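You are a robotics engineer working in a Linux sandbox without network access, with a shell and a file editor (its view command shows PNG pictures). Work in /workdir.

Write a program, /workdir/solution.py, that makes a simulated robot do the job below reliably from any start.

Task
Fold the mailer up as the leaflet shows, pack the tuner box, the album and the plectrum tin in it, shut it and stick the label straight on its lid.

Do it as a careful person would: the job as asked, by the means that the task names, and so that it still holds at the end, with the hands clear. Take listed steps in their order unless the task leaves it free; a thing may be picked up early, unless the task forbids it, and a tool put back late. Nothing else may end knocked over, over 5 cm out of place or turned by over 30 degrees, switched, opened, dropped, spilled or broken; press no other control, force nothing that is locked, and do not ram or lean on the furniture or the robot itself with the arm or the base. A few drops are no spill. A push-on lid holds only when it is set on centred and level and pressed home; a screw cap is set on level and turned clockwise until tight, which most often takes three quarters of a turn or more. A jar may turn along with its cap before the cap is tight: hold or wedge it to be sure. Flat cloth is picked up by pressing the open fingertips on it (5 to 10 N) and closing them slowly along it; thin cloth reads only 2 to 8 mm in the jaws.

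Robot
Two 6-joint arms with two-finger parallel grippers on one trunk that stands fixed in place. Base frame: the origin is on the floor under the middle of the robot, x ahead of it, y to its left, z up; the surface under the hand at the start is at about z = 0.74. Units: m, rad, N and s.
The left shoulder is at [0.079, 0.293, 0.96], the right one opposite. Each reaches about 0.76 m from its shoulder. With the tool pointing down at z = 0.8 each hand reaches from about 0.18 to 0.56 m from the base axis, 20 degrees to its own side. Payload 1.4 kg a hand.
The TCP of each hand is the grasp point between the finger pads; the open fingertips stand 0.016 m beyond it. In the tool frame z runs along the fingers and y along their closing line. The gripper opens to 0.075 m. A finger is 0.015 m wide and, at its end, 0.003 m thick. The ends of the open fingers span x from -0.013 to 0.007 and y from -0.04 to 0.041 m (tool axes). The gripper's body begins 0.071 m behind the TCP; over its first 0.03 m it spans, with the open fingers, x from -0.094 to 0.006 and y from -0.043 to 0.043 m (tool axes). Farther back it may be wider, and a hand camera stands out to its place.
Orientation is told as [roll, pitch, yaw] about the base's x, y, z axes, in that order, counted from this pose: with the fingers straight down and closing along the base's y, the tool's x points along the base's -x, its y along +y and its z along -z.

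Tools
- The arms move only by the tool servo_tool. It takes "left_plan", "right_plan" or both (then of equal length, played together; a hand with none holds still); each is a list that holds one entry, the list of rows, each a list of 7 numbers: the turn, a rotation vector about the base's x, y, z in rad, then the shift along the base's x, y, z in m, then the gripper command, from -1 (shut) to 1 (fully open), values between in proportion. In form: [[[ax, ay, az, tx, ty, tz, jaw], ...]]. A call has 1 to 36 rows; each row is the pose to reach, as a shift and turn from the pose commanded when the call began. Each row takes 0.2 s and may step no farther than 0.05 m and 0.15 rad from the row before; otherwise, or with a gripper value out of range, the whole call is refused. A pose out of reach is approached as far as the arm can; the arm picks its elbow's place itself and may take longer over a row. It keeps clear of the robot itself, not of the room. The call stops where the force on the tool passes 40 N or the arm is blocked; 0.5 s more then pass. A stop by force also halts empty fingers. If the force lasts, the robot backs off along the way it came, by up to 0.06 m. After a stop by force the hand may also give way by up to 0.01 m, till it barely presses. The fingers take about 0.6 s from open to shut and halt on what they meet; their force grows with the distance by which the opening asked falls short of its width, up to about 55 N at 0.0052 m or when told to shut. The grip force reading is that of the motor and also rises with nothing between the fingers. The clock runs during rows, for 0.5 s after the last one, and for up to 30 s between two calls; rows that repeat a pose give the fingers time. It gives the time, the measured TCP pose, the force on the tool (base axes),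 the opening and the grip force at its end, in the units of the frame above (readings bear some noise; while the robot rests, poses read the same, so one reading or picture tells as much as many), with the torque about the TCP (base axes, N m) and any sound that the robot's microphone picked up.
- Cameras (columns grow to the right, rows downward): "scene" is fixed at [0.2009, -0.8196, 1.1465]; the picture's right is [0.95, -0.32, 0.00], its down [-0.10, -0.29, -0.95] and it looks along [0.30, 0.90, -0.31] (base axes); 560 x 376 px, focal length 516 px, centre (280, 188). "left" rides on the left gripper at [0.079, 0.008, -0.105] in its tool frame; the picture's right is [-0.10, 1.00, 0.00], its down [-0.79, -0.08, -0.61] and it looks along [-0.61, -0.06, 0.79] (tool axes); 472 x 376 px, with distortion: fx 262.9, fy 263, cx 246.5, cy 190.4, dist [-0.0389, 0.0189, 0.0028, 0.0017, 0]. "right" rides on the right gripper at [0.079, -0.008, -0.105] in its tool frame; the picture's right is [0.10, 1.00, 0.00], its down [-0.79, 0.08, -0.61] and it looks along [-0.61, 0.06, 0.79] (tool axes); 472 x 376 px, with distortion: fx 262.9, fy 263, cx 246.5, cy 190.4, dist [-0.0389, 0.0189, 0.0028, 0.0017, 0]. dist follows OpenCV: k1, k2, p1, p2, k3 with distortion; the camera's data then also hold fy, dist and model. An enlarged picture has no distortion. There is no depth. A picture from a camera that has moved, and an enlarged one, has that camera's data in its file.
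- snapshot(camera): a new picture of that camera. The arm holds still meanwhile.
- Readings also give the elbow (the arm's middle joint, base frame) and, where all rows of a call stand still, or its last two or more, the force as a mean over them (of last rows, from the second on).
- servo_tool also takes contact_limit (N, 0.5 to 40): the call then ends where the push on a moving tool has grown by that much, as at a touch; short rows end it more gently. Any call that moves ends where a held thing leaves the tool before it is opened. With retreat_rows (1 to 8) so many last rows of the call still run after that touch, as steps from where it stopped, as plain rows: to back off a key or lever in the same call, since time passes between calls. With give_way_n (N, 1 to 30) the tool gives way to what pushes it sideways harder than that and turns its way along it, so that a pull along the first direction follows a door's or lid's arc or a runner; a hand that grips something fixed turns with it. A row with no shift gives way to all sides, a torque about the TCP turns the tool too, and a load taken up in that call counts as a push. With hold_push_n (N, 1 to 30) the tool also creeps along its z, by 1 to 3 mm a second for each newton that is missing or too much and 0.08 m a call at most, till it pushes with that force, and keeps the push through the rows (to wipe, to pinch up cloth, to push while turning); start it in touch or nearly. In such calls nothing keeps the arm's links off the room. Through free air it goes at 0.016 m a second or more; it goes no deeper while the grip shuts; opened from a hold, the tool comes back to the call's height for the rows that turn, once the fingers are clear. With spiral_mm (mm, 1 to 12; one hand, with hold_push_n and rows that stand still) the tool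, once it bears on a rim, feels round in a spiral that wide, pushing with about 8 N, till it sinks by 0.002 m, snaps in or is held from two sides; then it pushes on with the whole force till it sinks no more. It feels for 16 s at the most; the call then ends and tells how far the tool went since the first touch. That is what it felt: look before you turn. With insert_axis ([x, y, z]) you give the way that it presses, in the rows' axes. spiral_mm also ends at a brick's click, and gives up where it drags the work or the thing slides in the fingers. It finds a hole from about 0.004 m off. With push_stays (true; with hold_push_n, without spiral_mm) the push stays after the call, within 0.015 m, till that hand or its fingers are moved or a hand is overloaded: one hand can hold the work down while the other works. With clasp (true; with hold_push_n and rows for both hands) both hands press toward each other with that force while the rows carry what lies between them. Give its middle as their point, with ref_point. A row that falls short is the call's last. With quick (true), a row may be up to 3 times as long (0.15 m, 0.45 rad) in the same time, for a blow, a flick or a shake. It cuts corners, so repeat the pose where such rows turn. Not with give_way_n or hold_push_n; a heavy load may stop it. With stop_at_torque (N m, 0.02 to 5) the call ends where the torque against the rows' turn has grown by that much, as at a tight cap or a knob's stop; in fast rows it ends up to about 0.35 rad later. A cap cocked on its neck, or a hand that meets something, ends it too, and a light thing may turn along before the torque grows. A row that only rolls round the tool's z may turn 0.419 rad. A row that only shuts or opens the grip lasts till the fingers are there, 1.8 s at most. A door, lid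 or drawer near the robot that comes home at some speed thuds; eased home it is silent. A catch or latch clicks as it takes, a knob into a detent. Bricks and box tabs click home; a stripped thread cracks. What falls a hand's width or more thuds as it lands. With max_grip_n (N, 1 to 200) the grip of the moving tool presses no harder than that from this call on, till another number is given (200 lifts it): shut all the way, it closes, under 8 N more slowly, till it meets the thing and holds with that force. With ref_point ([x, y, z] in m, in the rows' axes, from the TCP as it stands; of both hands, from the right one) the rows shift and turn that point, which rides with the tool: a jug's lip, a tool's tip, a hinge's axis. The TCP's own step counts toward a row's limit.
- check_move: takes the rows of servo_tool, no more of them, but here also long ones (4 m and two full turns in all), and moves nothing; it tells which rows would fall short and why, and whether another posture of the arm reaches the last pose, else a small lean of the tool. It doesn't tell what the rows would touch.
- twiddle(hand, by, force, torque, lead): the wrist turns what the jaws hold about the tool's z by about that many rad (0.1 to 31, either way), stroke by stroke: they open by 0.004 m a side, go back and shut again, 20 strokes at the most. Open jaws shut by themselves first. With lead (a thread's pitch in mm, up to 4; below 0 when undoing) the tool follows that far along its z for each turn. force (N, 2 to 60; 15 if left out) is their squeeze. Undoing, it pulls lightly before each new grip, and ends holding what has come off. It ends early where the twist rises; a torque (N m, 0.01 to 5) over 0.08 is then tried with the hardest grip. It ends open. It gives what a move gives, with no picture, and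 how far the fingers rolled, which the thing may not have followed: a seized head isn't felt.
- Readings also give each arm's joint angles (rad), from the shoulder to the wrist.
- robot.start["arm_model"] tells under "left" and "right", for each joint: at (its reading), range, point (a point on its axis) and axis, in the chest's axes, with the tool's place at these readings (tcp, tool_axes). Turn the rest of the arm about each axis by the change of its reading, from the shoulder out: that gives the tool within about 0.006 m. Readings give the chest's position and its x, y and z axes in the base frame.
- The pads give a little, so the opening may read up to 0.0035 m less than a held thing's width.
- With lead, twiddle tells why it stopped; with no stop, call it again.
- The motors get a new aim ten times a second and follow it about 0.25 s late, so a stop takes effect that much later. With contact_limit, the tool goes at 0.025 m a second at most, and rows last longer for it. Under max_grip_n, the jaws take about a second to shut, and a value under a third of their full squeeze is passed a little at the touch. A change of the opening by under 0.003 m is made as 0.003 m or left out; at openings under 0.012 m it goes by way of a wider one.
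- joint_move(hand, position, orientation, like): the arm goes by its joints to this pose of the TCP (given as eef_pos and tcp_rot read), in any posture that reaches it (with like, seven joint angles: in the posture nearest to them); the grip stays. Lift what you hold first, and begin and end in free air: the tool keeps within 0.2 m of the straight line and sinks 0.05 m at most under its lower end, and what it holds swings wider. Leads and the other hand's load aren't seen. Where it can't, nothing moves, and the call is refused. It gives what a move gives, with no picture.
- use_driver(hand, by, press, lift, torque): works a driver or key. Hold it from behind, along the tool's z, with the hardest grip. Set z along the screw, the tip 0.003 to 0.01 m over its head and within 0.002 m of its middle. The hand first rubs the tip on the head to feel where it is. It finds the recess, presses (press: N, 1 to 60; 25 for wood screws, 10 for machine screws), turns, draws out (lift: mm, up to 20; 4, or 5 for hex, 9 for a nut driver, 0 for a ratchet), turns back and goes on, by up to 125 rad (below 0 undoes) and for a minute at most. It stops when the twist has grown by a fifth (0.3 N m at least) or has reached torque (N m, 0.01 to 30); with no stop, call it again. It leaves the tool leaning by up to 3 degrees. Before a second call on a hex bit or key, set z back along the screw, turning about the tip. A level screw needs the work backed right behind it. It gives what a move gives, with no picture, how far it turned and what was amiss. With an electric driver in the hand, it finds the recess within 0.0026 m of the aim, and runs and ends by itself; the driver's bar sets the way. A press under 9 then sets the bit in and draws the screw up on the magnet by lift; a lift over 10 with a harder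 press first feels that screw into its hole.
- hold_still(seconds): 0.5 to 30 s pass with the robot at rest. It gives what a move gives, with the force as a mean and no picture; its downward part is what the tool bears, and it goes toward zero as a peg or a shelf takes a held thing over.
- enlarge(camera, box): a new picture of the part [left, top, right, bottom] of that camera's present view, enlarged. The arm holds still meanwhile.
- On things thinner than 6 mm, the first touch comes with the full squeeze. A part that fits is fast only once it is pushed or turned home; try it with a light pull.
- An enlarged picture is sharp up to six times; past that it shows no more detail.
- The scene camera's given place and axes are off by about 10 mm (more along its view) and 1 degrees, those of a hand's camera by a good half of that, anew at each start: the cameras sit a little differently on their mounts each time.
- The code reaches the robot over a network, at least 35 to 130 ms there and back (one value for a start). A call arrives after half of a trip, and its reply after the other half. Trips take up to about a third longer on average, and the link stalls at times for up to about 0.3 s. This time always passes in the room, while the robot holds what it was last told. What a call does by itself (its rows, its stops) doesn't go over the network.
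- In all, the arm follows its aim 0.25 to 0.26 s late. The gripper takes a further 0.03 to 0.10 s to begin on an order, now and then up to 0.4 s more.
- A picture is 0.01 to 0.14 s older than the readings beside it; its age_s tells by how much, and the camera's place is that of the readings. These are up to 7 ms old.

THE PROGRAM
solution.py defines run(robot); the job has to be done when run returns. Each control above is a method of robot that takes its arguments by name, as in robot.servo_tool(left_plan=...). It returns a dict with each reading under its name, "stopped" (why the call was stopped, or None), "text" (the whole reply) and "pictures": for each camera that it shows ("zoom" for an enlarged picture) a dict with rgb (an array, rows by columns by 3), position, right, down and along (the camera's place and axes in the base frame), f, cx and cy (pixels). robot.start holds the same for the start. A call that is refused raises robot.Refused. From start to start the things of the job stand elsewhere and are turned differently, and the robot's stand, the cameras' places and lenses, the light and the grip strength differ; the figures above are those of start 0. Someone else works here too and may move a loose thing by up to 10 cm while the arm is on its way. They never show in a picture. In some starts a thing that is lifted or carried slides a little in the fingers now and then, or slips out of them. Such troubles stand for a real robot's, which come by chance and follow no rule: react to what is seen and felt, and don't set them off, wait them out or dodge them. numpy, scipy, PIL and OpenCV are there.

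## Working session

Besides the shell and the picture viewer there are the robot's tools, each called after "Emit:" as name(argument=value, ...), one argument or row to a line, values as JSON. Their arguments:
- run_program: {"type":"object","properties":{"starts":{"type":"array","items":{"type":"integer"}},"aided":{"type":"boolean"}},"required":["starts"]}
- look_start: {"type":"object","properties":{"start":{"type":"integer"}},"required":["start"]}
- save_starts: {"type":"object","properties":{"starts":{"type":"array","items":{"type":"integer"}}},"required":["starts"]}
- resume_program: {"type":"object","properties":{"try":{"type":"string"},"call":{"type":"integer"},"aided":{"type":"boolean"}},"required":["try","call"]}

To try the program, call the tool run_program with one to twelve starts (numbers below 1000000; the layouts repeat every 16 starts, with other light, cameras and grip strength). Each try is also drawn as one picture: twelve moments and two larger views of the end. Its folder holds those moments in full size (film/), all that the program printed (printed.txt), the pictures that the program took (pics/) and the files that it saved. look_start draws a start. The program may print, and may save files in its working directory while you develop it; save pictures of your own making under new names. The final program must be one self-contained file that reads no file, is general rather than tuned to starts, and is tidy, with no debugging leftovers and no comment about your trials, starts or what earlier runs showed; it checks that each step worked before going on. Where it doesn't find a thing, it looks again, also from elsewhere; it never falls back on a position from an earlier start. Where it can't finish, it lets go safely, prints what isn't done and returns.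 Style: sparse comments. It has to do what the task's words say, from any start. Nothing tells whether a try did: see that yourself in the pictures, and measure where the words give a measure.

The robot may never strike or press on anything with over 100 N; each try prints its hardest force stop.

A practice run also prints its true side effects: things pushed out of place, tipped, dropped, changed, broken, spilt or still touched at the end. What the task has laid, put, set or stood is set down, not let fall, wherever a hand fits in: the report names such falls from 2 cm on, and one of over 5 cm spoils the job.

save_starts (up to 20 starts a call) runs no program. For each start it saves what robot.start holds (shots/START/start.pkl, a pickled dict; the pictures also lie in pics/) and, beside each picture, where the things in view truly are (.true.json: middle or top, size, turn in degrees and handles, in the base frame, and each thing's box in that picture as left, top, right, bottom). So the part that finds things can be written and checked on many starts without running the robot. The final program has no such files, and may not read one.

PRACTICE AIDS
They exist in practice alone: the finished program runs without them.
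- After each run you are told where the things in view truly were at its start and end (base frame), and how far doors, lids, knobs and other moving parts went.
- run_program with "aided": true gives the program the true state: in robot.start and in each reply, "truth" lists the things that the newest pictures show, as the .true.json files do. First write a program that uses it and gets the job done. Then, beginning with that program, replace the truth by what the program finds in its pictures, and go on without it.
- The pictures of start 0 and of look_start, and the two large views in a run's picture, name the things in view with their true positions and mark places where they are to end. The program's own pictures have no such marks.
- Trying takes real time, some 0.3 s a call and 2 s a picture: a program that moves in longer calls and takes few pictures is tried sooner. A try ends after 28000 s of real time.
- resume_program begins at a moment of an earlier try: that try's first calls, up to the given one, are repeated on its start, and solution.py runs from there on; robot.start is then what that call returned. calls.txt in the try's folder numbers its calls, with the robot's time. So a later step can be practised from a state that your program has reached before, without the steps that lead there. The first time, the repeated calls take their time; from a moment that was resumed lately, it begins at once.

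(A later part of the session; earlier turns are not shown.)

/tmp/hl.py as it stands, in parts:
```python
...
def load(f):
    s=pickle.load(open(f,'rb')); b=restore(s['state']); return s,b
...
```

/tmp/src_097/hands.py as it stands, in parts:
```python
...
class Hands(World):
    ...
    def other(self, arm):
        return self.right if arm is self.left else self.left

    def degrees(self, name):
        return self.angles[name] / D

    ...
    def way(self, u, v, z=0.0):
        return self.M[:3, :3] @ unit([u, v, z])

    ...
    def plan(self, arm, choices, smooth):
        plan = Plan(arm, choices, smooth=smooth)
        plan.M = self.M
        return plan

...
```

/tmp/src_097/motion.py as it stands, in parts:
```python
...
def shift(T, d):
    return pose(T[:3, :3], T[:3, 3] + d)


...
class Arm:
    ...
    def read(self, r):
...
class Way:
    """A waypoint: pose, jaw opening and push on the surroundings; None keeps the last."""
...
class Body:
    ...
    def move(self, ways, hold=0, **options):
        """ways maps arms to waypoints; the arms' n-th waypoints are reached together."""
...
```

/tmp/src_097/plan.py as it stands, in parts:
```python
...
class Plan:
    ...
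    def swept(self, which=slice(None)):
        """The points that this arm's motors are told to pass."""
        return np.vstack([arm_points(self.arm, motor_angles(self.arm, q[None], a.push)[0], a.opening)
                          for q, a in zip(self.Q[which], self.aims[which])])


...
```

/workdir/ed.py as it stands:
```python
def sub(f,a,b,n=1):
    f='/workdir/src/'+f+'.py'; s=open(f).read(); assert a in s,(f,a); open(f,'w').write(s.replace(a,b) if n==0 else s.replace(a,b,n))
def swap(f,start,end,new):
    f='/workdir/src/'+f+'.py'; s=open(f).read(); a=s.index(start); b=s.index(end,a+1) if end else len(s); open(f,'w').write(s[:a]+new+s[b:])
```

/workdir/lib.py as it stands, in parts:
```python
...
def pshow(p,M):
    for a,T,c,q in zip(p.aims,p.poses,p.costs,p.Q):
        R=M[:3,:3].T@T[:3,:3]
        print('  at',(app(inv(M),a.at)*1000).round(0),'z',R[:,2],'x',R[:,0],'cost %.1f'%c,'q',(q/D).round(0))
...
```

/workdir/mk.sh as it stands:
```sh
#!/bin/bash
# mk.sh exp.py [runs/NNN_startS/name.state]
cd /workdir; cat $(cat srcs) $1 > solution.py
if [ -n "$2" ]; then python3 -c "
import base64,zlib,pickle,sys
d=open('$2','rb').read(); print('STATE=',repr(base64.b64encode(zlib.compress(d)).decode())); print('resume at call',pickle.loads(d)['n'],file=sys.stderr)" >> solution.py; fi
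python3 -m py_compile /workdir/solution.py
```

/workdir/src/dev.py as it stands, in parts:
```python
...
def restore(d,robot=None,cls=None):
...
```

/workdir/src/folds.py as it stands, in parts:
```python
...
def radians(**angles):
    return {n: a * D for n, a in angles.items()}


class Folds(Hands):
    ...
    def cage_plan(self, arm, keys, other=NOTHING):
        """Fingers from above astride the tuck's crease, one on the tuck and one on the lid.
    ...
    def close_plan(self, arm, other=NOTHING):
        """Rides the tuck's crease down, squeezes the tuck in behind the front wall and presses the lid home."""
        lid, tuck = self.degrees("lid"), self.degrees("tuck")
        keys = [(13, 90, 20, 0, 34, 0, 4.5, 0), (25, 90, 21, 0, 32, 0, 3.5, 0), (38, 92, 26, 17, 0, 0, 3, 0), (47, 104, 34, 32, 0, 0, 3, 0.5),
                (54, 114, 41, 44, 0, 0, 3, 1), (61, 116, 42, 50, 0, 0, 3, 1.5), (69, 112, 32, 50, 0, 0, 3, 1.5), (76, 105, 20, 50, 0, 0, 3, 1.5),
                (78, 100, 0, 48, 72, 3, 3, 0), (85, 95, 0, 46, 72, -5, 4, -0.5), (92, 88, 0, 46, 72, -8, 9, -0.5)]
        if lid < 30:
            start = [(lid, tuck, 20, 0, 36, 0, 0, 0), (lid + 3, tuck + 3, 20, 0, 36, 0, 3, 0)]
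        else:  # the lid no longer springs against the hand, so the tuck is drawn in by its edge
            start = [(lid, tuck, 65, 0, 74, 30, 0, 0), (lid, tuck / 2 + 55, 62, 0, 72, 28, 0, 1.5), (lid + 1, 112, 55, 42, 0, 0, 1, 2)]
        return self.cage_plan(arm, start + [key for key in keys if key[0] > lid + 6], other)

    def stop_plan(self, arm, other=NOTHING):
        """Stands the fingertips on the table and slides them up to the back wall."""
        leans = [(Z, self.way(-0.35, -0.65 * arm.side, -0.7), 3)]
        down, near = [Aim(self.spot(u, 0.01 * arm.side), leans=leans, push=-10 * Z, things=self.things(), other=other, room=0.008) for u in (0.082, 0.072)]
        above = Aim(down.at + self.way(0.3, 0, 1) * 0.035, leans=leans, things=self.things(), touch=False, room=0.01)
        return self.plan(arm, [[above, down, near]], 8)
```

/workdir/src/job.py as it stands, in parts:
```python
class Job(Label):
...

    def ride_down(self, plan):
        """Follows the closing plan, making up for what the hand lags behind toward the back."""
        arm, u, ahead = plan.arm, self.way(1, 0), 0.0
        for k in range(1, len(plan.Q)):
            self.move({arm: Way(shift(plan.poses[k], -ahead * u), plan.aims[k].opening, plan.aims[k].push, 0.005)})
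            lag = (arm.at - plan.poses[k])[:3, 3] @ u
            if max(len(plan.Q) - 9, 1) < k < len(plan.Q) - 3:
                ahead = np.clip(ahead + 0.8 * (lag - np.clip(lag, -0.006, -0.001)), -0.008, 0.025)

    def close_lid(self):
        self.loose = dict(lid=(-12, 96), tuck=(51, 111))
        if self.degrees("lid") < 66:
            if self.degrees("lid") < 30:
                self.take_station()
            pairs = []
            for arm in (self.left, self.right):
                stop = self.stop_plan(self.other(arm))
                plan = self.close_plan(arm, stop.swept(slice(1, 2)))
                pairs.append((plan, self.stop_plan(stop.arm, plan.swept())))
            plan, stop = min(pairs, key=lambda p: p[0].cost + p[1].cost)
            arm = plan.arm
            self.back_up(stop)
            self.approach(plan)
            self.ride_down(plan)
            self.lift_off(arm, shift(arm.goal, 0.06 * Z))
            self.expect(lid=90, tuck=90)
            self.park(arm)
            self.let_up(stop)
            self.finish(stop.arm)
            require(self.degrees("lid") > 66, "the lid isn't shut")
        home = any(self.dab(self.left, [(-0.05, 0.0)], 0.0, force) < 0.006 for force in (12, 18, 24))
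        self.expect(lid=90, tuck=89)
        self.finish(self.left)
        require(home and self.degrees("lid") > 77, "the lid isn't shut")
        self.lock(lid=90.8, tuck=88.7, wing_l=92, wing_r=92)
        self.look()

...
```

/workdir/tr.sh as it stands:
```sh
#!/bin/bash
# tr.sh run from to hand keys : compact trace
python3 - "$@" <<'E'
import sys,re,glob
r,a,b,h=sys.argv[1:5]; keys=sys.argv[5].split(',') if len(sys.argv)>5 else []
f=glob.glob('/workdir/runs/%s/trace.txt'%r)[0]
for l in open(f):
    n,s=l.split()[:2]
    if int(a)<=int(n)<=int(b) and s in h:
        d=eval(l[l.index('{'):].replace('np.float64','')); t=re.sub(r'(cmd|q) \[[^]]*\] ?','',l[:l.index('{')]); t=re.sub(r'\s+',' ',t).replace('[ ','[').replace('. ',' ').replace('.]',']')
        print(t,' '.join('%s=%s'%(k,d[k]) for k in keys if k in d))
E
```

```bash
cd /workdir; python3 - <<'E'
exec(open('/workdir/ed.py').read())
swap('folds',"        if lid < 30:\n            start = [(lid, tuck, 20","    def stop_plan",'''        if lid < 30:
            start = [(lid, tuck, 20, 0, 36, 0, 0, 0), (lid + 3, tuck + 3, 20, 0, 36, 0, 3, 0)]
        else:  # a lid that hangs forward has to be pressed down until it springs against the hand
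            r, low = min(36 / np.cos(tuck * D / 2), 48), min(lid + 11, 58)
            start = [(min(lid, low), tuck, r, r, 0, 0, 0, 0), (low - 1, tuck, r, r, 0, 0, 0.5, 0), (low - 1, tuck + 5, r - 1, r - 1, 0, 0, 1, 0),
                     (low, 102, 44, 46, 0, 0, 1.5, 0), (low + 1, 114, 42, 48, 0, 0, 2, 0.5)]
        return self.cage_plan(arm, start + [key for key in keys if key[0] > start[-1][0] + 3], other)

''')
swap('job',"    def ride_down","    def close_lid",'''    def ride_down(self, plan, early):
        """Follows the closing plan, making up for what the hand lags toward the back or sags."""
        arm, u, ahead, up = plan.arm, self.way(1, 0), 0.0, 0.0
        n = len(plan.Q)
        for k in range(1, n):
            self.move({arm: Way(shift(plan.poses[k], up * Z * (k < n - 3) - ahead * u), plan.aims[k].opening, plan.aims[k].push, 0.005)})
            off = (arm.at - plan.poses[k])[:3, 3]
            if (0 if early else n - 9) < k < n - 3:
                ahead = np.clip(ahead + 0.8 * (off @ u - np.clip(off @ u, -0.005, -0.001)), -0.008, 0.025)
                up = np.clip(up - 0.8 * (off[2] + (0 if early else 0.005)), 0, 0.012)

''')
sub('job',"self.ride_down(plan)","self.ride_down(plan, self.degrees(\"lid\") >= 30)")
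E
cat exp/both.py; ls runs/097_start109/*.state runs/*.state *.state 2>/dev/null; cat /tmp/rc.py | head -30; cat src/dev.py
```

```text
def run(robot):
    drive(robot, last=17 if robot.start['time_s'] > 5 else 99)
runs/097_start109/retry.state
runs/097_start109/s01.state
runs/097_start109/s02.state
runs/097_start109/s03.state
runs/097_start109/s04.state
runs/097_start109/s05.state
runs/097_start109/s06.state
runs/097_start109/s07.state
runs/097_start109/s08.state
runs/097_start109/s09.state
runs/097_start109/s10.state
runs/097_start109/s11.state
runs/097_start109/s12.state
runs/097_start109/s13.state
runs/097_start109/s14.state
runs/097_start109/s15.state
runs/097_start109/s16.state
runs/097_start109/s17.state
exec(open('/workdir/lib.py').read())
d=pickle.load(open('/workdir/runs/097_start109/shot0848.pkl','rb'))['state']; pickle.dump(d,open('/workdir/runs/097_start109/retry.state','wb'))
b=restore(d); print(b.k,b.degrees('lid'),b.degrees('tuck'),d['n']); pairs=[]
for arm in (b.left,b.right):
    stop=b.stop_plan(b.other(arm)); plan=b.close_plan(arm,stop.swept(slice(1,2))); pairs.append((plan,b.stop_plan(stop.arm,plan.swept())))
p,s=min(pairs,key=lambda p:p[0].cost+p[1].cost)
print(p.arm.name,np.round(p.costs).astype(int),np.round(s.costs).astype(int)); pshow(p,b.M); print([round(a.opening*1000) for a in p.aims])
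ims=[]
for k,(l,t) in ((0,(46,84)),(1,(46,84)),(2,(46,97)),(3,(47,112)),(4,(54,114)),(5,(61,116))):
    ims+=sketch([('box',b.M,{**b.angles,'lid':l*D,'tuck':t*D}),('arm',p.arm,p.Q[k],p.aims[k].opening)],b.M,('side',),S=1100)
mont(ims,3)


import pickle, base64, zlib, copy
np.set_printoptions(suppress=True,linewidth=200)
_f=[]
def log(*a):
    if not _f: _f.append(open('log.txt','w'))
    _f[0].write(' '.join(map(str,a))+'\n'); _f[0].flush()
SHORT={'front wall':'front','back wall':'back','lid':'lid','tuck flap':'tuck'}
for _s in ('left','right'):
    for _a,_b in (('outer wall','outer'),('wall top','top'),('inner wall','inner'),('front ear','fear'),('back ear','bear'),('lid wing','wing'),('wing','wing')):
        SHORT[_s+' '+_a]=_b+'_'+_s[0]
def tangles(truth):
    d={SHORT.get(t['name'][7:],t['name'][7:]):t['now'] for t in truth or [] if 'now' in t}; n={t['name']:t for t in truth or []}
    if 'back' not in d and 'lid' in d and 'mailer' in n:
        p=app(inv(truthM(truth)),n['mailer lid']['centre']); d['back']=round(np.arctan2(p[2]-MID,p[0]-0.0665)/D-d['lid']*0.507,1)
    return d
def truthM(t):
    t={x['name']:x for x in t}; m=t['mailer']
    return pose(rv(Z*(m['yaw']+90)*D),[*m['centre'][:2],0.74])
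class Tap:
    def __init__(s,robot,n=0): s.r=robot; s.n=n; s.start=robot.start; s.Refused=robot.Refused; s.truth=robot.start.get('truth'); s.b=None; s.keep=True; s.time=0
    def __getattr__(s,k):
        f=getattr(s.r,k)
        def g(**kw):
            try: r=f(**kw)
            except s.Refused as e:
                log('  !! refused after call',s.n,k,str(e)[:300]); raise
            s.n+=1
            s.truth=r.get('truth',s.truth); s.time=r.get('time_s',s.time)
            if r.get('stopped'): log('  !! call',s.n,'stopped:',str(r['stopped'])[:150])
            for l in r['text'].split('\n'):
                if any(w in l.lower() for w in('sound','heard','click','thud','out of reach','leant','short','would meet')) and k!='check_move': log('  !! call',s.n,l[:200])
            if r.get('pictures') and s.keep and k in('snapshot','enlarge'):
                pickle.dump(dict(n=s.n,kw=kw,pic=next(iter(r['pictures'].values())),truth=r.get('truth'),state=state_of(s.b) if s.b else None),open('shot%04d.pkl'%s.n,'wb'))
            return r
        return g
def plain(o):
    if isinstance(o,View): return ('View',{k:(v.name if k=='arm' and v else v) for k,v in o.__dict__.items() if k not in('rgb','im','yellow','blocked')})
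    if isinstance(o,dict) and any(isinstance(v,View) for v in o.values()): return ('Views',{k:plain(v)[1] for k,v in o.items()})
    if isinstance(o,dict) and any(isinstance(v,Block) for v in o.values()): return ('Blocks',{k:v.__dict__ for k,v in o.items()})
    return o
def state_of(b):
    d={k:plain(v) for k,v in b.__dict__.items() if k not in('robot','arms','left','right','reply','sights','carrier')}
    d['reply']={k:v for k,v in b.reply.items() if k not in('pictures','truth')}
    d['arms']={h:dict(a.__dict__,chain=a.chain.__dict__) for h,a in b.arms.items()}
    d['n']=getattr(b.robot,'n',0)
    return copy.deepcopy(d)
def restore(d,robot=None,cls=None):
    cls=cls or globals().get('Job',World)
    b=cls.__new__(cls); b.clicks=0; b.loose={}; b.locked=set(); b.carrier=None; b.peeled=False; b.pinches=0; b.__dict__.update(d); b.arms={}
    for h,x in d['arms'].items():
        a=Arm.__new__(Arm); a.lever=np.zeros(3); a.__dict__.update(x); a.chain=Chain.__new__(Chain); a.chain.__dict__.update(x['chain']); b.arms[h]=a
    b.left,b.right=b.arms['left'],b.arms['right']
    for k,v in d.items():
        if isinstance(v,tuple) and v and isinstance(v[0],str) and v[0]=='View':
            w=View.__new__(View); w.__dict__.update(v[1]); w.arm=b.arms.get(w.arm); setattr(b,k,w)
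        if isinstance(v,tuple) and v and isinstance(v[0],str) and v[0]=='Views':
            o={}
            for n,x in v[1].items():
                w=o[n]=View.__new__(View); w.__dict__.update(x); w.arm=b.arms.get(w.arm)
            setattr(b,k,o)
        if isinstance(v,tuple) and v and isinstance(v[0],str) and v[0]=='Blocks': setattr(b,k,{n:Block(**x) for n,x in v[1].items()})
    for n in PANELS: b.angles.setdefault(n,0.0)
    if robot is not None: b.robot=Tap(robot,d['n']); b.robot.b=b
    return b
def begin(robot):
    if 'STATE' in globals() and robot.start['time_s']>5: return restore(pickle.loads(zlib.decompress(base64.b64decode(STATE))),robot)
    t=Tap(robot); t.b=globals().get('Job',World)(t); return t.b
def save(b,name):
    pickle.dump(state_of(b),open(name+'.state','wb')); log('== saved',name,'call',b.robot.n,'t',b.robot.time)
def tshow(b,tag=''):
    t=b.robot.truth or []
    log('   ',b.robot.n,tag,changed(b),*[(x['centre'],x['yaw'],x['tilt']) for x in t if x['name']=='mailer'])
_last={}
def changed(b):
    t=tangles(b.robot.truth); d={k:v for k,v in t.items() if abs(v-_last.get(k,0))>0.9}; _last.update(d); return d
def mshow(b,a,tag=''):
    M=b.M; f=lambda T:(app(inv(M),T[:3,3])*1000).round(1)
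    log(b.robot.n,tag,a.name[0],'goal',f(a.goal),'at',f(a.at),'rot',(M[:3,:3].T@logr(a.at[:3,:3]@a.goal[:3,:3].T)/D).round(1),'F',(M[:3,:3].T@a.force).round(1),'w',a.width,changed(b))
def zoom(b,P,w=0.2,tag=''):
    v=b.zoom('scene',[app(b.M,P)],w/3); tshow(b,tag); return v

def gauge(b,truth=None):
    """ties truth to the robot's frame"""
    b.G=b.M@inv(truthM(truth or b.robot.truth)); cheat(b,b.robot.start.get('truth') or []); cheat(b)
def cheat(b,truth=None):
    truth=b.robot.truth if truth is None else truth
    for t in truth:
        T=b.G@pose(rv(Z*t.get('yaw',0)*D),[*t.get('centre',[0,0])[:2],TABLE])
        if t['name']=='mailer': b.M=b.G@truthM(truth)
        if t['name'] in('tuner box','album','plectrum tin'): b.items[t['name']]=Block(T,t['size'])
        if t['name']=='label' and not len(b.fixed):
            if (T[0,1]<0): T=T@pose(rv(Z*np.pi),[0,0,0])
            b.fixed=np.vstack([Block(T@pose(np.eye(3),[0,0.026,0]),[0.12,0.118,0.075]).points(),Block(T@pose(np.eye(3),[0,0,0.073]),[0.076,0.114,0.002]).points()]); b.label=T
    b.angles.update({k:v*D for k,v in tangles(truth).items()})
def peek(b,P=(0.02,0,0.07),w=0.75,tag=''):
    zoom(b,P,w,tag); cheat(b)

_send=Body.send; _t=[]
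def boxpos(b):
    for t in b.robot.truth or []:
        if t['name']=='mailer' and hasattr(b,'G'):
            E=inv(b.M)@b.G@truthM(b.robot.truth); return {'box':[round(float(x),1) for x in (*E[:2,3]*1000,yaw_of(E)/D,t.get('tilt',0))]}
    return {}
def _traced(b,rows,**o):
    r=_send(b,rows,**o)
    if not _t: _t.append(open('trace.txt','w'))
    if b.M is not None:
        f=lambda T:(app(inv(b.M),T[:3,3])*1000).round(1); g=lambda v:(b.M[:3,:3].T@v).round(1)
        for h in rows:
            a=b.arms[h]; print(b.robot.n,h[0],'goal',f(a.goal),'at',f(a.at),'cmd',f(a.cmd),'push',g(a.push),'F',g(a.force),'w',a.width,'q',(a.q/D).round(1),{k:v for k,v in tangles(b.robot.truth).items() if abs(v)>0.7}|boxpos(b),file=_t[0],flush=True)
    return r
Body.send=_traced

def steps(b,p,keys,tag,**o):
    for k in keys:
        ok=b.follow(p,k if isinstance(k,(list,range)) else [k],**o); mshow(b,p.arm,(tag,k))
        if not ok: raise Failed(tag)

_look=World.look; _seen={}
_pic=World.picture
def _picture(b,*a):
    v=_pic(b,*a); t=b.robot.truth if hasattr(b.robot,'n') else None
    if t: _seen.update(tangles(t)); _seen.update({'M':truthM(t)} if any(x['name']=='mailer' for x in t) else {})
    return v
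World.picture=_picture
def _logged_look(b,*a,**k):
    _seen.clear(); M0=b.M; f=_look(b,*a,**k); e=''
    if 'M' in _seen and hasattr(b,'G'):
        T=b.G@_seen['M']; e=((f.M-T)[:2,3]*1000).round(1),round(logr(f.M[:3,:3]@T[:3,:3].T)[2]/D,1)
    log('  look',b.robot.n,len(f.views),'share %.2f'%f.share,'moved',(app(inv(M0),f.M[:3,3])[:2]*1000).round(),round(logr(f.M[:3,:3]@M0[:3,:3].T)[2]/D,1),'err',*e,
        ' '.join('%s %d/%s(%.1f)'%(n,round(a/D),_seen.get(n),f.support[n]) for n,a in f.angles.items() if n in k or abs(a/D-_seen.get(n,a/D))>4))
    return f
World.look=_logged_look

def tcheck(b):
    """own estimates against the truth, in mm and degrees"""
    T={t['name']:t for t in (b.robot.start.get('truth') or [])}; T.update({t['name']:t for t in b.robot.truth or []}); o=[]
    for n,P in [(n,i.T) for n,i in b.items.items()]+[('label',b.label)]:
        if n in T and P is not None:
            t=b.G@pose(rv(Z*(T[n]['yaw']+90*(n=='label'))*D),T[n]['centre']); o.append('%s %s %.0f'%(n[:5],((P-t)[:2,3]*1000).round(),((yaw_of(P)-yaw_of(t))/D+90)%180-90))
    log('  check',*o)
def where(M): return '(%.3f %.3f %.0f)'%(M[0,3],M[1,3],yaw_of(M)/D)

# ---- whole-job logging
VERB=False
def DEV(*a):
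    log('    ',*[round(x,2) if isinstance(x,float) else x for x in a])
_plan=Hands.plan
def _logged_plan(b,arm,choices,smooth):
    import sys
    p=_plan(b,arm,choices,smooth); who=sys._getframe(1).f_code.co_name
    if max(p.costs)>12 or VERB: log('    plan',who,arm.name[0],p.choice,np.round(p.costs).astype(int))
    return p
Hands.plan=_logged_plan
_route=route
def route(arm,*a):
    Q,least=_route(arm,*a)
    if least<0.006: log('    route',arm.name[0],round(least,3))
    return Q,least
_sight=Hands.sight; _refine=Fit.refine; _fits=[]
def _logged_refine(f,*a,**k):
    _refine(f,*a,**k); _fits[:]=[f]
Fit.refine=_logged_refine
def _logged_sight(b,arm):
    M0=b.M; near=app(inv(M0),arm.at[:3,3])*[1,1,0]; S=_sight(b,arm); d=(app(S,near)-app(M0,near))*1000
    if _fits[0].share<0.55 or np.abs(d).max()>6 or VERB: log('    sight',b.robot.n,arm.name[0],round(_fits[0].share,2),d.round(1))
    return S
Hands.sight=_logged_sight
_init=Failed.__init__
def _failed(e,*a): log('  FAILED:',*a); Exception.__init__(e,*a)
Failed.__init__=_failed
_held=Label.see_held_label
def _logged_held(b,arm,root,sag):
    r=_held(b,arm,root,sag); E=inv(ROOT)@r[0]; log('    held label',(E[:3,3]*1000).round(1),(logr(E[:3,:3])/D).round(1),round(r[1],2),round(r[2],2)); return r
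Label.see_held_label=_logged_held
def truth_line(b):
    t={x['name']:x for x in b.robot.truth or []}; o=[]
    if 'mailer' in t:
        T=truthM(b.robot.truth); o.append(where(T))
        for n in (*ITEMS,'label'):
            if n in t:
                p=app(inv(T),t[n]['centre'])*1000
                if np.abs(p[:2]).max()<130: o.append('%s %s %.0f/%s'%(n[:5],p.round().astype(int),(t[n]['yaw']-yaw_of(T)/D+90)%180-90,t[n].get('tilt')))
    return ' '.join(o)
def drive(robot,last=99,tries=None):
    b=begin(robot); b.__dict__.setdefault('k',0); steps=b.steps()
    while b.k<min(len(steps),last+1):
        what,step,*args=steps[b.k]
        if tries==1:
            try: b.loose={}; trouble=step(*args)
            except Failed as e: trouble=e
        else: trouble=b.attempt(step,*args)
        if b.k==0 and robot.start.get('truth'): b.G=b.M@inv(truthM(robot.start['truth']))
        if trouble: log('STOPPED at',b.k,what,trouble); print('STOPPED at',b.k,what,trouble); b.picture('scene'); return b
        b.k+=1; pickle.dump(state_of(b),open('s%02d.state'%b.k,'wb')); log('== %d %s | call %d t %.0f |'%(b.k,what,b.robot.n,b.robot.time),truth_line(b))
    print('DONE',b.k); return b
```

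```bash
cd /workdir; ./mk.sh exp/both.py runs/097_start109/retry.state; cat > /tmp/rc2.py <<'E'
exec(open('/workdir/lib.py').read())
d=pickle.load(open('/workdir/runs/097_start109/retry.state','rb'))
b=restore(d)
for lid,tuck in ((46,84),(54,67),(35,80)):
  b.angles.update(radians(lid=lid,tuck=tuck)); pairs=[]
  for arm in (b.left,b.right):
    stop=b.stop_plan(b.other(arm)); plan=b.close_plan(arm,stop.swept(slice(1,2))); pairs.append((plan,b.stop_plan(stop.arm,plan.swept())))
  p,s=min(pairs,key=lambda p:p[0].cost+p[1].cost)
  print(p.arm.name,np.round(p.costs).astype(int),np.round(s.costs).astype(int)); print([round(a.opening*1000) for a in p.aims])
  if lid==46: pshow(p,b.M)
E
python3 /tmp/rc2.py
```

```text
left [0 0 0 0 0 0 0 0 0 0 0] [0 0 0]
[73, 73, 73, 69, 59, 52, 51, 51, 72, 72, 72]
  at [-27.   0. 154.] z [-0.03 -0.48 -0.88] x [-0.02  0.88 -0.48] cost 0.2 q [ 41.  22.  95.  47.  66. -50.]
  at [-27.   0. 124.] z [-0.03 -0.46 -0.89] x [-0.02  0.89 -0.46] cost 0.2 q [ 41.  24.  99.  41.  67. -49.]
  at [-36.   0. 107.] z [ 0.11 -0.4  -0.91] x [ 0.05  0.92 -0.4 ] cost 0.1 q [ 46.  20. 109.  30.  77. -48.]
  at [-34.   0. 106.] z [ 0.16 -0.41 -0.9 ] x [ 0.07  0.91 -0.4 ] cost 0.0 q [ 47.  19. 112.  26.  79. -47.]
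  at [-30.   0. 104.] z [ 0.25 -0.39 -0.89] x [ 0.11  0.92 -0.37] cost 0.0 q [ 49.  17. 116.  20.  84. -47.]
  at [-25.   0. 101.] z [ 0.3  -0.38 -0.88] x [ 0.12  0.92 -0.36] cost 0.0 q [ 50.  17. 118.  16.  87. -48.]
  at [-31.   0.  87.] z [ 0.27 -0.37 -0.89] x [ 0.11  0.93 -0.36] cost 0.1 q [ 50.  19. 118.  16.  86. -47.]
  at [-35.   0.  81.] z [ 0.16 -0.39 -0.9 ] x [ 0.07  0.92 -0.39] cost 0.0 q [ 47.  22. 114.  21.  80. -47.]
  at [-48.   0.  82.] z [ 0.05 -0.41 -0.91] x [ 0.02  0.91 -0.41] cost 0.0 q [ 46.  23. 111.  28.  74. -47.]
  at [-52.   0.  77.] z [-0.07 -0.44 -0.9 ] x [-0.04  0.9  -0.44] cost 0.0 q [ 43.  27. 106.  33.  67. -47.]
  at [-52.   0.  69.] z [-0.12 -0.44 -0.89] x [-0.06  0.9  -0.44] cost 0.0 q [ 42.  30. 104.  35.  65. -48.]
left [0 0 0 0 0 0 0 0 0 0 0] [0 0 0]
[74, 74, 74, 70, 59, 52, 51, 51, 72, 72, 72]
left [1 1 0 0 0 0 0 0 0 0 0 0 0] [0 0 0]
[74, 74, 74, 70, 59, 52, 49, 52, 51, 51, 72, 72, 72]
resume at call 848
```

Emit:
resume_program(
  try="097_start109",
  call=848,
  aided=true,
)

```text
start 109: the program ran to its end; ended at 1983 s after 164 calls; force stops 0; side effects: none; picture: runs/099_start109/film.png
truly, at the start (base frame, m): mailer middle [0.337, -0.132, 0.741], turned -63.0 degrees; tuner box middle [0.33, 0.212, 0.749], turned -102.0 degrees; mailer inside top [0.341, -0.13, 0.743], turned -63.0 degrees; album middle [0.486, 0.19, 0.748], turned 24.0 degrees; plectrum tin middle [0.23, 0.155, 0.748], turned 2.0 degrees; label middle [0.479, -0.434, 0.815], turned -84.0 degrees; mailer front wall middle [0.25, -0.177, 0.741], turned to 0.0 degrees (shut 90.0, open 0.0); mailer back wall middle [0.425, -0.087, 0.741], turned to -0.0 degrees (shut 90.0, open 0.0); mailer left outer wall middle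 [0.273, -0.008, 0.741], turned to 0.0 degrees (shut 90.0, open 0.0); mailer left front ear middle [0.189, -0.057, 0.741], turned to -0.0 degrees (shut 90.0, open 0.0); mailer right outer wall middle [0.401, -0.256, 0.741], turned to 0.0 degrees (shut 90.0, open 0.0); mailer right front ear middle [0.313, -0.296, 0.741], turned to -0.0 degrees (shut 90.0, open 0.0); mailer left wall top middle [0.257, 0.023, 0.741], turned to 0.0 degrees (shut 90.0, open 0.0); mailer left back ear middle [0.361, 0.032, 0.741], turned to 0.0 degrees (shut 90.0, open 0.0); mailer right wall top middle [0.417, -0.287, 0.741], turned to 0.0 degrees (shut 90.0, open 0.0); mailer right back ear middle [0.485, -0.207, 0.741], turned to 0.0 degrees (shut 90.0, open 0.0)
truly, at the end (base frame, m): mailer middle [0.361, 0.008, 0.741], turned -96.0 degrees; plectrum tin middle [0.366, 0.058, 0.751], turned -92.0 degrees; label middle [0.479, -0.434, 0.815], turned -84.0 degrees; mailer right lid wing middle [0.349, -0.086, 0.824], turned to 94.4 degrees (shut 90.0, open 0.0); mailer left lid wing middle [0.368, 0.104, 0.824], turned to 92.6 degrees (shut 90.0, open 0.0); mailer tuck flap middle [0.297, 0.015, 0.865], turned to 66.2 degrees (shut 90.0, open 0.0); mailer right wall top middle [0.35, -0.097, 0.805], turned to 90.3 degrees (shut 90.0, open 0.0); mailer left wall top middle [0.372, 0.113, 0.805], turned to 85.4 degrees (shut 90.0, open 0.0); mailer lid middle [0.373, 0.007, 0.842], turned to 53.7 degrees (shut 90.0, open 0.0); mailer right outer wall middle [0.35, -0.1, 0.773], turned to 89.6 degrees (shut 90.0, open 0.0); mailer left outer wall middle [0.372, 0.116, 0.773], turned to 89.6 degrees (shut 90.0, open 0.0); mailer left inner wall middle [0.372, 0.109, 0.774], turned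 to 93.9 degrees (shut 90.0, open 0.0); mailer front wall middle [0.296, 0.015, 0.773], turned to 91.1 degrees (shut 90.0, open 0.0)
truly, parts that move: mailer front wall turns from 90 (shut) to 0 (open) degrees: 0 at the start, 0 to 91.2 on the way, 91.1 at the end; mailer back wall turns from 90 (shut) to 0 (open) degrees: -0 at the start, -0 to 91.2 on the way, 91.2 at the end; mailer left outer wall turns from 90 (shut) to 0 (open) degrees: 0 at the start, 0 to 89.6 on the way, 89.6 at the end; mailer left front ear turns from 90 (shut) to 0 (open) degrees: -0 at the start, -0 to 89.6 on the way, 89.6 at the end; mailer right outer wall turns from 90 (shut) to 0 (open) degrees: 0 at the start, 0 to 89.6 on the way, 89.6 at the end; mailer right front ear turns from 90 (shut) to 0 (open) degrees: -0 at the start, -0 to -0 on the way, -0 at the end; mailer left wall top turns from 90 (shut) to 0 (open) degrees: 0 at the start, 0 to 85.8 on the way, 85.4 at the end; mailer left back ear turns from 90 (shut) to 0 (open) degrees: 0 at the start, 0 to 0 on the way, 0 at the end
STOPPED at 17 shut the lid the lid isn't shut
```

```bash
cd /workdir; cat runs/099_start109/log.txt; ./tr.sh 099_start109 860 925 l lid,tuck,box | cut -c1-220
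```

```text
  look 887 3 share 0.55 moved [-2. -5.] -0.6 err [-0.7  0.5] 0.1 lid 54/51.9(0.5) tuck 67/66.2(0.8)
  FAILED: the lid isn't shut
  look 890 3 share 0.56 moved [0. 0.] -0.0 err [-0.6  0.7] 0.0 lid 54/51.9(0.6) tuck 67/66.2(0.8)
    sight 894 r 0.71 [-1.1 -8.9  0.8]
    sight 909 l 0.84 [-4.1  7.1 -1.8]
  look 928 3 share 0.59 moved [-4.  4.] 0.2 err [-0.4  0.7] -0.3 lid 55/52.8(0.5) tuck 67/66.2(0.8)
  FAILED: the lid isn't shut
  look 931 3 share 0.56 moved [-0.  1.] -0.0 err [-0.4  1.5] -0.3 lid 55/52.8(0.5) tuck 67/66.2(0.8)
  !! call 956 stopped: stopped in row 1 (left hand): the held thing left the tool; the commanded pose is now the measured one
  look 971 3 share 0.56 moved [-4.  1.] -0.6 err [-0.7  1.2] 0.0 lid 55/53.4(0.5) tuck 67/66.4(0.8)
  FAILED: the lid isn't shut
  look 974 3 share 0.56 moved [-0.  0.] -0.0 err [-0.8  1.7] 0.0 lid 55/53.4(0.5) tuck 67/66.4(0.8)
  look 1011 3 share 0.57 moved [-1.  0.] 0.1 err [-0.1  1. ] -0.0 lid 56/53.7(0.5) tuck 67/66.2(0.8)
  FAILED: the lid isn't shut
STOPPED at 17 shut the lid the lid isn't shut
864 l goal [-29.2 -4 154 ] at [-31.8 -1.8 150.1] push [0 0 0] F [-2.8 0.2 -0.3] w 0.0736  lid=44.9 tuck=82.3 box=[-1.9, -4.6, 1.3, 0.0]
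865 l goal [-29.2 -4 154 ] at [-27.5 -6.4 154.2] push [0 0 0] F [0 -1.5 -1.2] w 0.0736  lid=44.9 tuck=82.3 box=[-1.9, -4.6, 1.3, 0.0]
866 l goal [-29.2 -4 154 ] at [-27.5 -5.6 153.5] push [0 0 0] F [1.5 -1.7 1.2] w 0.0736  lid=44.9 tuck=82.3 box=[-1.9, -4.6, 1.3, 0.0]
868 l goal [-27.3 0.2 123.2] at [-28.1 1 121 ] push [0 0 0] F [-0.4 0.4 2.2] w 0.0736  lid=46.9 tuck=82.5 box=[1.0, -5.7, 0.3, 0.0]
869 l goal [-36.4 0.2 107.7] at [-37.5 1.3 106.1] push [0 0 -0.5] F [2.2 -1.7 1.3] w 0.0736  lid=55.6 tuck=82.3 box=[-0.0, -5.7, 0.3, 0.0]
870 l goal [-34.9 0.2 106.8] at [-38.6 1.9 103.4] push [0 0 -1] F [2 -1.6 0.7] w 0.0686  lid=57.9 tuck=84.3 box=[-1.0, -5.8, 0.3, 0.0]
871 l goal [-30.7 0.2 105.5] at [-39.9 2.9 99.4] push [0 0 -1.5] F [1.5 -1.4 -0.3] w 0.0587  lid=61.6 tuck=90.0 box=[-1.0, -5.8, 0.3, 0.0]
872 l goal [-22.4 0.2 105.4] at [-32.2 5.3 98.8] push [0.5 -0 -2 ] F [-0.8 -0.6 1.3] w 0.0495  lid=62.7 tuck=99.5 box=[4.9, -5.4, -0.7, 0.0]
873 l goal [-26.2 0.2 93.1] at [-31.2 5 96 ] push [1.5 -0 -3 ] F [-7.8 5.1 10.7] w 0.0498  lid=63.6 tuck=100.2 box=[4.9, -5.4, -0.7, 0.0]
874 l goal [-30.7 0.2 80.6] at [-30.1 3.1 96.3] push [1.5 -0 -3 ] F [-9.1 4.6 14 ] w 0.0498  lid=63.6 tuck=100.3 box=[4.9, -5.4, -0.7, 0.0]
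875 l goal [-48.8 0.2 80.9] at [-41 1.5 78 ] push [0 0 -3] F [-1.3 1.1 2.2] w 0.0719  lid=77.9 tuck=81.9 box=[2.0, -5.6, -0.7, 0.0]
876 l goal [-52.4 0.2 76.3] at [-43.8 1.9 75.4] push [-0.5 0 -4 ] F [-2.2 1.8 4.8] w 0.0716  lid=83.4 tuck=70.4 box=[1.0, -5.7, -0.7, 0.0]
877 l goal [-52.8 0.2 68 ] at [-42.8 1.3 74.1] push [-0.5 0 -9 ] F [-2.3 2.3 14 ] w 0.0713  lid=86.0 tuck=60.3 box=[1.0, -5.7, -0.7, 0.0]
878 l goal [-52.8 0.2 68 ] at [-44.7 1.2 72.9] push [0 0 0] F [-2.2 2.6 5.9] w 0.0716  lid=86.0 tuck=59.7 box=[1.0, -5.7, -0.7, 0.0]
879 l goal [-52.8 0.2 128 ] at [-48.2 2.5 126.3] push [0 0 0] F [0.7 0.1 -2 ] w 0.0716  lid=53.5 tuck=66.2 box=[-1.0, -5.8, -0.7, 0.0]
880 l goal [-91.5 218.4 380.4] at [-94.5 218.4 384.6] push [0 0 0] F [-0.2 -1 -1.3] w 0.0716  lid=51.9 box=[-1.0, -5.8, -0.7, 0.0]
906 l goal [-38.1 8.3 149 ] at [-42.2 11.2 144.3] push [0 0 0] F [1.3 -0.8 1.3] w 0.0716  lid=51.3 tuck=66.2 box=[-2.2, 7.5, 0.2, 0.0]
907 l goal [-38.1 8.3 149 ] at [-39.4 8.2 145.5] push [0 0 0] F [0.1 -0.6 -1.3] w 0.0716  lid=51.3 tuck=66.2 box=[-2.2, 7.5, 0.2, 0.0]
908 l goal [-38.1 8.3 149 ] at [-36.4 6 149.6] push [0 0 0] F [-0.4 -0.5 -1.7] w 0.0716  lid=51.3 tuck=66.2 box=[-2.2, 7.5, 0.2, 0.0]
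910 l goal [-38.6 0.6 117.3] at [-40.1 1.1 115.9] push [0 0 0] F [-0.8 -0.7 1.9] w 0.0716  lid=56.0 tuck=66.3 box=[2.3, 1.5, 0.4, 0.0]
911 l goal [-41.3 0.6 112.7] at [-42.6 2.9 110.9] push [0 0 -0.5] F [2.8 -0.7 0.9] w 0.0716  lid=58.7 tuck=66.4 box=[1.2, 2.4, 0.4, 0.0]
912 l goal [-40.3 0.6 112.3] at [-42.2 2.8 109.1] push [0 0 -1] F [2.7 -1.7 0.6] w 0.0716  lid=58.6 tuck=67.1 box=[1.2, 2.4, 0.4, 0.0]
913 l goal [-31.1 0.5 103.1] at [-43.8 4.6 95 ] push [0 0 -1.5] F [1.3 -1.1 0 ] w 0.0587  lid=66.4 tuck=78.6 box=[1.2, 2.4, 0.4, 0.0]
914 l goal [-20.2 0.5 104.9] at [-36.1 5.8 92 ] push [0.5 0 -2 ] F [-5.4 2.7 2.8] w 0.0521  lid=67.7 tuck=95.3 box=[2.2, 2.5, 0.4, 0.0]
915 l goal [-22.9 0.5 97.4] at [-36.5 5.3 88.7] push [1.5 0 -3 ] F [-4 0.5 2.3] w 0.0518  lid=70.8 tuck=92.6 box=[2.2, 2.5, 0.4, 0.0]
916 l goal [-26.9 0.5 89 ] at [-36.6 4.7 82.7] push [1.5 0 -3 ] F [-5.9 1.2 4.4] w 0.0518  lid=76.7 tuck=86.5 box=[2.2, 2.5, 0.4, 0.0]
917 l goal [-40.5 0.5 79.9] at [-37.7 3.8 75.4] push [0 0 -3] F [-1.2 1.9 2.6] w 0.0719  lid=80.4 tuck=82.0 box=[2.2, 2.5, 0.4, 0.0]
918 l goal [-44.1 0.5 75.4] at [-38.2 3.6 74.4] push [-0.5 -0 -4 ] F [-2.1 1.5 5 ] w 0.0719  lid=84.3 tuck=70.2 box=[2.2, 2.5, 0.4, 0.0]
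919 l goal [-44.5 0.5 67 ] at [-37.6 3.2 74.5] push [-0.5 -0 -9 ] F [-3.8 2.8 14.4] w 0.0716  lid=86.0 tuck=60.0 box=[2.2, 2.5, 0.4, 0.0]
920 l goal [-44.5 0.5 67 ] at [-39.3 3.7 73.3] push [0 0 0] F [-2.2 2.3 5 ] w 0.0716  lid=86.0 tuck=59.5 box=[2.2, 2.5, 0.4, 0.0]
921 l goal [-44.5 0.5 127 ] at [-40.3 3.2 125.8] push [0 0 0] F [-0.1 0.8 -2.5] w 0.0716  lid=53.3 tuck=66.2 box=[1.2, 2.4, 0.4, 0.0]
922 l goal [-89.7 224.2 380.4] at [-92 223.5 384.2] push [0 0 0] F [0.3 -0.8 -1.9] w 0.0716  lid=53.3 box=[1.2, 2.4, 0.4, 0.0]
```

```bash
cd /workdir; python3 - <<'E'
exec(open('/workdir/ed.py').read())
swap('folds',"            r, low = min(36","        return self.cage_plan(arm, start","""            r, low = min(36 / np.cos(tuck * D / 2), 48), min(lid + 8, 55)
            start = [(min(lid, low), tuck, r, r, 0, 0, 0, 0), (low, tuck, r, r, 0, 0, 0, 0), (low, tuck + 8, r - 2, r - 2, 0, 0, 0.5, 0.5),
                     (low - 1, 100, 42, 44, 0, 0, 1, 1), (low - 1, 110, 39, 42, 0, 0, 1.5, 1), (low - 1, 118, 37, 41, 0, 0, 2, 1),
                     (56, 118, 37, 41, 0, 0, 2, 1), (63, 117, 36, 43, 0, 0, 2.5, 1.5)]
""")
E
./mk.sh exp/both.py runs/097_start109/retry.state;  python3 /tmp/rc2.py | grep -v "  at"
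```

```text
left [0 0 0 0 0 0 0 0 0 0 0 0 0 0] [0 0 0]
[73, 73, 73, 66, 58, 49, 43, 43, 44, 51, 51, 72, 72, 72]
left [0 0 0 0 0 0 0 0 0 0 0 0 0 0] [0 0 0]
[74, 74, 74, 67, 58, 49, 43, 43, 44, 51, 51, 72, 72, 72]
left [0 0 0 0 0 0 0 0 0 0 0 0 0 0] [0 0 0]
[74, 74, 74, 67, 58, 49, 43, 43, 44, 51, 51, 72, 72, 72]resume at call 848
```

Emit:
resume_program(
  try="097_start109",
  call=848,
  aided=true,
)

```text
start 109: the program ran to its end; ended at 1806 s after 55 calls; force stops 0; side effects: none; picture: runs/100_start109/film.png
truly, at the start (base frame, m): mailer middle [0.337, -0.132, 0.741], turned -63.0 degrees; tuner box middle [0.33, 0.212, 0.749], turned -102.0 degrees; mailer inside top [0.341, -0.13, 0.743], turned -63.0 degrees; album middle [0.486, 0.19, 0.748], turned 24.0 degrees; plectrum tin middle [0.23, 0.155, 0.748], turned 2.0 degrees; label middle [0.479, -0.434, 0.815], turned -84.0 degrees; mailer front wall middle [0.25, -0.177, 0.741], turned to 0.0 degrees (shut 90.0, open 0.0); mailer back wall middle [0.425, -0.087, 0.741], turned to -0.0 degrees (shut 90.0, open 0.0); mailer left outer wall middle [0.273, -0.008, 0.741], turned to 0.0 degrees (shut 90.0, open 0.0); mailer left front ear middle [0.189, -0.057, 0.741], turned to -0.0 degrees (shut 90.0, open 0.0); mailer right outer wall middle [0.401, -0.256, 0.741], turned to 0.0 degrees (shut 90.0, open 0.0); mailer right front ear middle [0.313, -0.296, 0.741], turned to -0.0 degrees (shut 90.0, open 0.0); mailer left wall top middle [0.257, 0.023, 0.741], turned to 0.0 degrees (shut 90.0, open 0.0); mailer left back ear middle [0.361, 0.032, 0.741], turned to 0.0 degrees (shut 90.0, open 0.0); mailer right wall top middle [0.417, -0.287, 0.741], turned to 0.0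 degrees (shut 90.0, open 0.0); mailer right back ear middle [0.485, -0.207, 0.741], turned to 0.0 degrees (shut 90.0, open 0.0)
truly, at the end (base frame, m): mailer middle [0.374, 0.004, 0.741], turned -95.0 degrees; label middle [0.479, -0.434, 0.815], turned -84.0 degrees; mailer right wall top middle [0.364, -0.101, 0.804], turned to 91.0 degrees (shut 90.0, open 0.0); mailer left wall top middle [0.383, 0.109, 0.805], turned to 85.8 degrees (shut 90.0, open 0.0); mailer right lid wing middle [0.364, -0.091, 0.779], turned to 94.5 degrees (shut 90.0, open 0.0); mailer right outer wall middle [0.363, -0.104, 0.773], turned to 89.6 degrees (shut 90.0, open 0.0); mailer right inner wall middle [0.364, -0.097, 0.773], turned to 88.3 degrees (shut 90.0, open 0.0); mailer left lid wing middle [0.382, 0.099, 0.779], turned to 92.7 degrees (shut 90.0, open 0.0); mailer left outer wall middle [0.384, 0.112, 0.773], turned to 89.6 degrees (shut 90.0, open 0.0); mailer left inner wall middle [0.383, 0.105, 0.774], turned to 93.5 degrees (shut 90.0, open 0.0); mailer lid middle [0.374, 0.004, 0.802], turned to 90.7 degrees (shut 90.0, open 0.0); mailer front wall middle [0.307, 0.01, 0.773], turned to 89.2 degrees (shut 90.0, open 0.0); mailer tuck flap middle [0.31, 0.01, 0.772], turned to 89.0 degrees (shut 90.0, open 0.0)
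truly, parts that move: mailer front wall turns from 90 (shut) to 0 (open) degrees: 0 at the start, 0 to 89.5 on the way, 89.2 at the end; mailer back wall turns from 90 (shut) to 0 (open) degrees: -0 at the start, -0 to 91.2 on the way, 91.2 at the end; mailer left outer wall turns from 90 (shut) to 0 (open) degrees: 0 at the start, 0 to 89.6 on the way, 89.6 at the end; mailer left front ear turns from 90 (shut) to 0 (open) degrees: -0 at the start, -0 to 89.6 on the way, 89.6 at the end; mailer right outer wall turns from 90 (shut) to 0 (open) degrees: 0 at the start, 0 to 89.6 on the way, 89.6 at the end; mailer right front ear turns from 90 (shut) to 0 (open) degrees: -0 at the start, -0 to -0 on the way, -0 at the end; mailer left wall top turns from 90 (shut) to 0 (open) degrees: 0 at the start, 0 to 85.8 on the way, 85.8 at the end; mailer left back ear turns from 90 (shut) to 0 (open) degrees: 0 at the start, 0 to 0 on the way, 0 at the end
DONE 18
```

```bash
cd /workdir; cat runs/100_start109/log.txt; ./tr.sh 100_start109 866 884 l lid,tuck,box | cut -c1-220; grep -n "DEV" src/*.py | grep -v "^src/dev"; cat src/main.py
```

```text
  look 890 3 share 0.68 moved [-1. -5.] -1.4 err [ 1.6 -1.3] -0.8 lid 84/90.8(0.4) tuck 89/88.8(0.6)
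     proud -3.93
  look 900 3 share 0.69 moved [ 1. -1.] 0.1 err [ 1.7 -0.8] -0.9 lid 84/90.7(0.4) tuck 89/89.0(0.6)
  look 903 3 share 0.64 moved [0. 1.] 0.4 err [2.  0.4] -0.5 
== 18 shut the lid | call 903 t 1804 | (0.374 0.004 -5) album [ -1 -43  29] -90/0
866 l goal [-29.4 -4.5 154 ] at [-29.7 -4.9 152.5] push [0 0 0] F [1.6 -2.3 0.3] w 0.0736  lid=44.9 tuck=82.3 box=[-2.1, -5.0, 1.4, 0.0]
868 l goal [-27.2 0.1 123.6] at [-28.6 1.7 121.9] push [0 0 0] F [0 -0.3 0.9] w 0.0739  lid=46.4 tuck=82.7 box=[0.0, -4.5, 0.4, 0.0]
869 l goal [-34.6 0.1 111.3] at [-36.8 0.6 110.1] push [0 0 0] F [2.6 -1.1 0 ] w 0.0736  lid=53.3 tuck=82.4 box=[-1.0, -4.6, 0.4, 0.0]
870 l goal [-32.3 0 110.4] at [-35.6 1.5 107.9] push [0.5 0 -0.5] F [1 -1.5 0.7] w 0.0663  lid=55.2 tuck=88.5 box=[-2.0, -4.7, 0.4, 0.0]
871 l goal [-28.5 0 113.7] at [-31.5 2.5 110.1] push [1 0 -1] F [1.6 -1.4 1.1] w 0.0574  lid=55.4 tuck=94.6 box=[1.0, -4.5, 0.4, 0.0]
872 l goal [-25.5 0 115.3] at [-30.4 2.9 110.3] push [1 0 -1.5] F [1.1 -1.4 1.4] w 0.0495  lid=55.7 tuck=102.2 box=[1.0, -4.5, -0.6, 0.0]
873 l goal [-23.1 0 117.2] at [-28.8 3.7 110.8] push [1 0 -2] F [1.1 -1.3 0.1] w 0.0439  lid=55.5 tuck=108.7 box=[1.0, -4.5, -0.6, 0.0]
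874 l goal [-24.8 0 114.3] at [-29.1 4 109.1] push [1 0 -2] F [0.6 -2.3 0.6] w 0.0416  lid=56.8 tuck=112.1 box=[1.9, -3.4, -0.6, 0.0]
875 l goal [-28.9 0 102 ] at [-33.9 4.6 94.2] push [1.5 0 -2.5] F [-2 0.7 3.3] w 0.0442  lid=65.5 tuck=109.7 box=[1.9, -3.4, -0.6, 0.0]
876 l goal [-30.1 0 94.4] at [-32.3 4.5 89.7] push [1.5 0 -3 ] F [-4.6 1.1 3.4] w 0.0508  lid=67.4 tuck=106.2 box=[1.9, -3.4, -0.6, 0.0]
877 l goal [-34.2 0 86.3] at [-35 3.9 82.9] push [1.5 0 -3 ] F [-3.6 1.3 2.2] w 0.0505  lid=74.1 tuck=100.9 box=[1.9, -3.4, -0.6, 0.0]
878 l goal [-48.3 0 81.4] at [-39.5 2.2 79.2] push [0 0 -3] F [-0.7 2 1.8] w 0.0719  lid=76.8 tuck=99.7 box=[-0.0, -3.5, -0.6, 0.0]
879 l goal [-51.9 0 76.8] at [-42.6 3 72 ] push [-0.5 -0 -4 ] F [-0.5 0.7 3.3] w 0.0719  lid=85.9 tuck=93.5 box=[0.0, -4.5, -0.6, 0.0]
880 l goal [-52.2 0 68.5] at [-42.1 3.1 68.2] push [-0.5 -0 -9 ] F [-1.3 1.3 10.6] w 0.0716  lid=90.8 tuck=88.8 box=[0.0, -4.5, -0.6, 0.0]
881 l goal [-52.2 0 68.5] at [-43.3 2.5 67.1] push [0 0 0] F [-0.4 2.5 3 ] w 0.0716  lid=90.8 tuck=88.8 box=[0.0, -4.5, -0.6, 0.0]
882 l goal [-52.2 0 128.5] at [-49.2 2 126.8] push [0 0 0] F [0.3 0.2 -1.4] w 0.0716  lid=90.8 tuck=88.8 box=[0.0, -4.5, -0.6, 0.0]
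883 l goal [-92.8 219.4 380.4] at [-95.4 219.5 384.1] push [0 0 0] F [0.1 -1.7 -1.8] w 0.0716  lid=90.8 tuck=88.8 box=[0.0, -4.5, -0.6, 0.0]
src/label.py:122:        DEV('proud', proud * 1000)
src/things.py:151:    DEV('item', name, score, share)
src/things.py:159:    DEV('labelfit', share, (x*1000).round(1))
src/things.py:169:    DEV('label', score)


def run(robot):
    job = Job(robot)
    steps = job.steps()
    for k, (_, step, *args) in enumerate(steps):
        trouble = job.attempt(step, *args)
        if trouble:
            job.peeled = False
            job.attempt(job.let_go)
            print("Stopped because %s. Not done: %s." % (trouble, ", ".join(s[0] for s in steps[k:])))
            return
    print("The mailer is packed, shut and labelled.")
```

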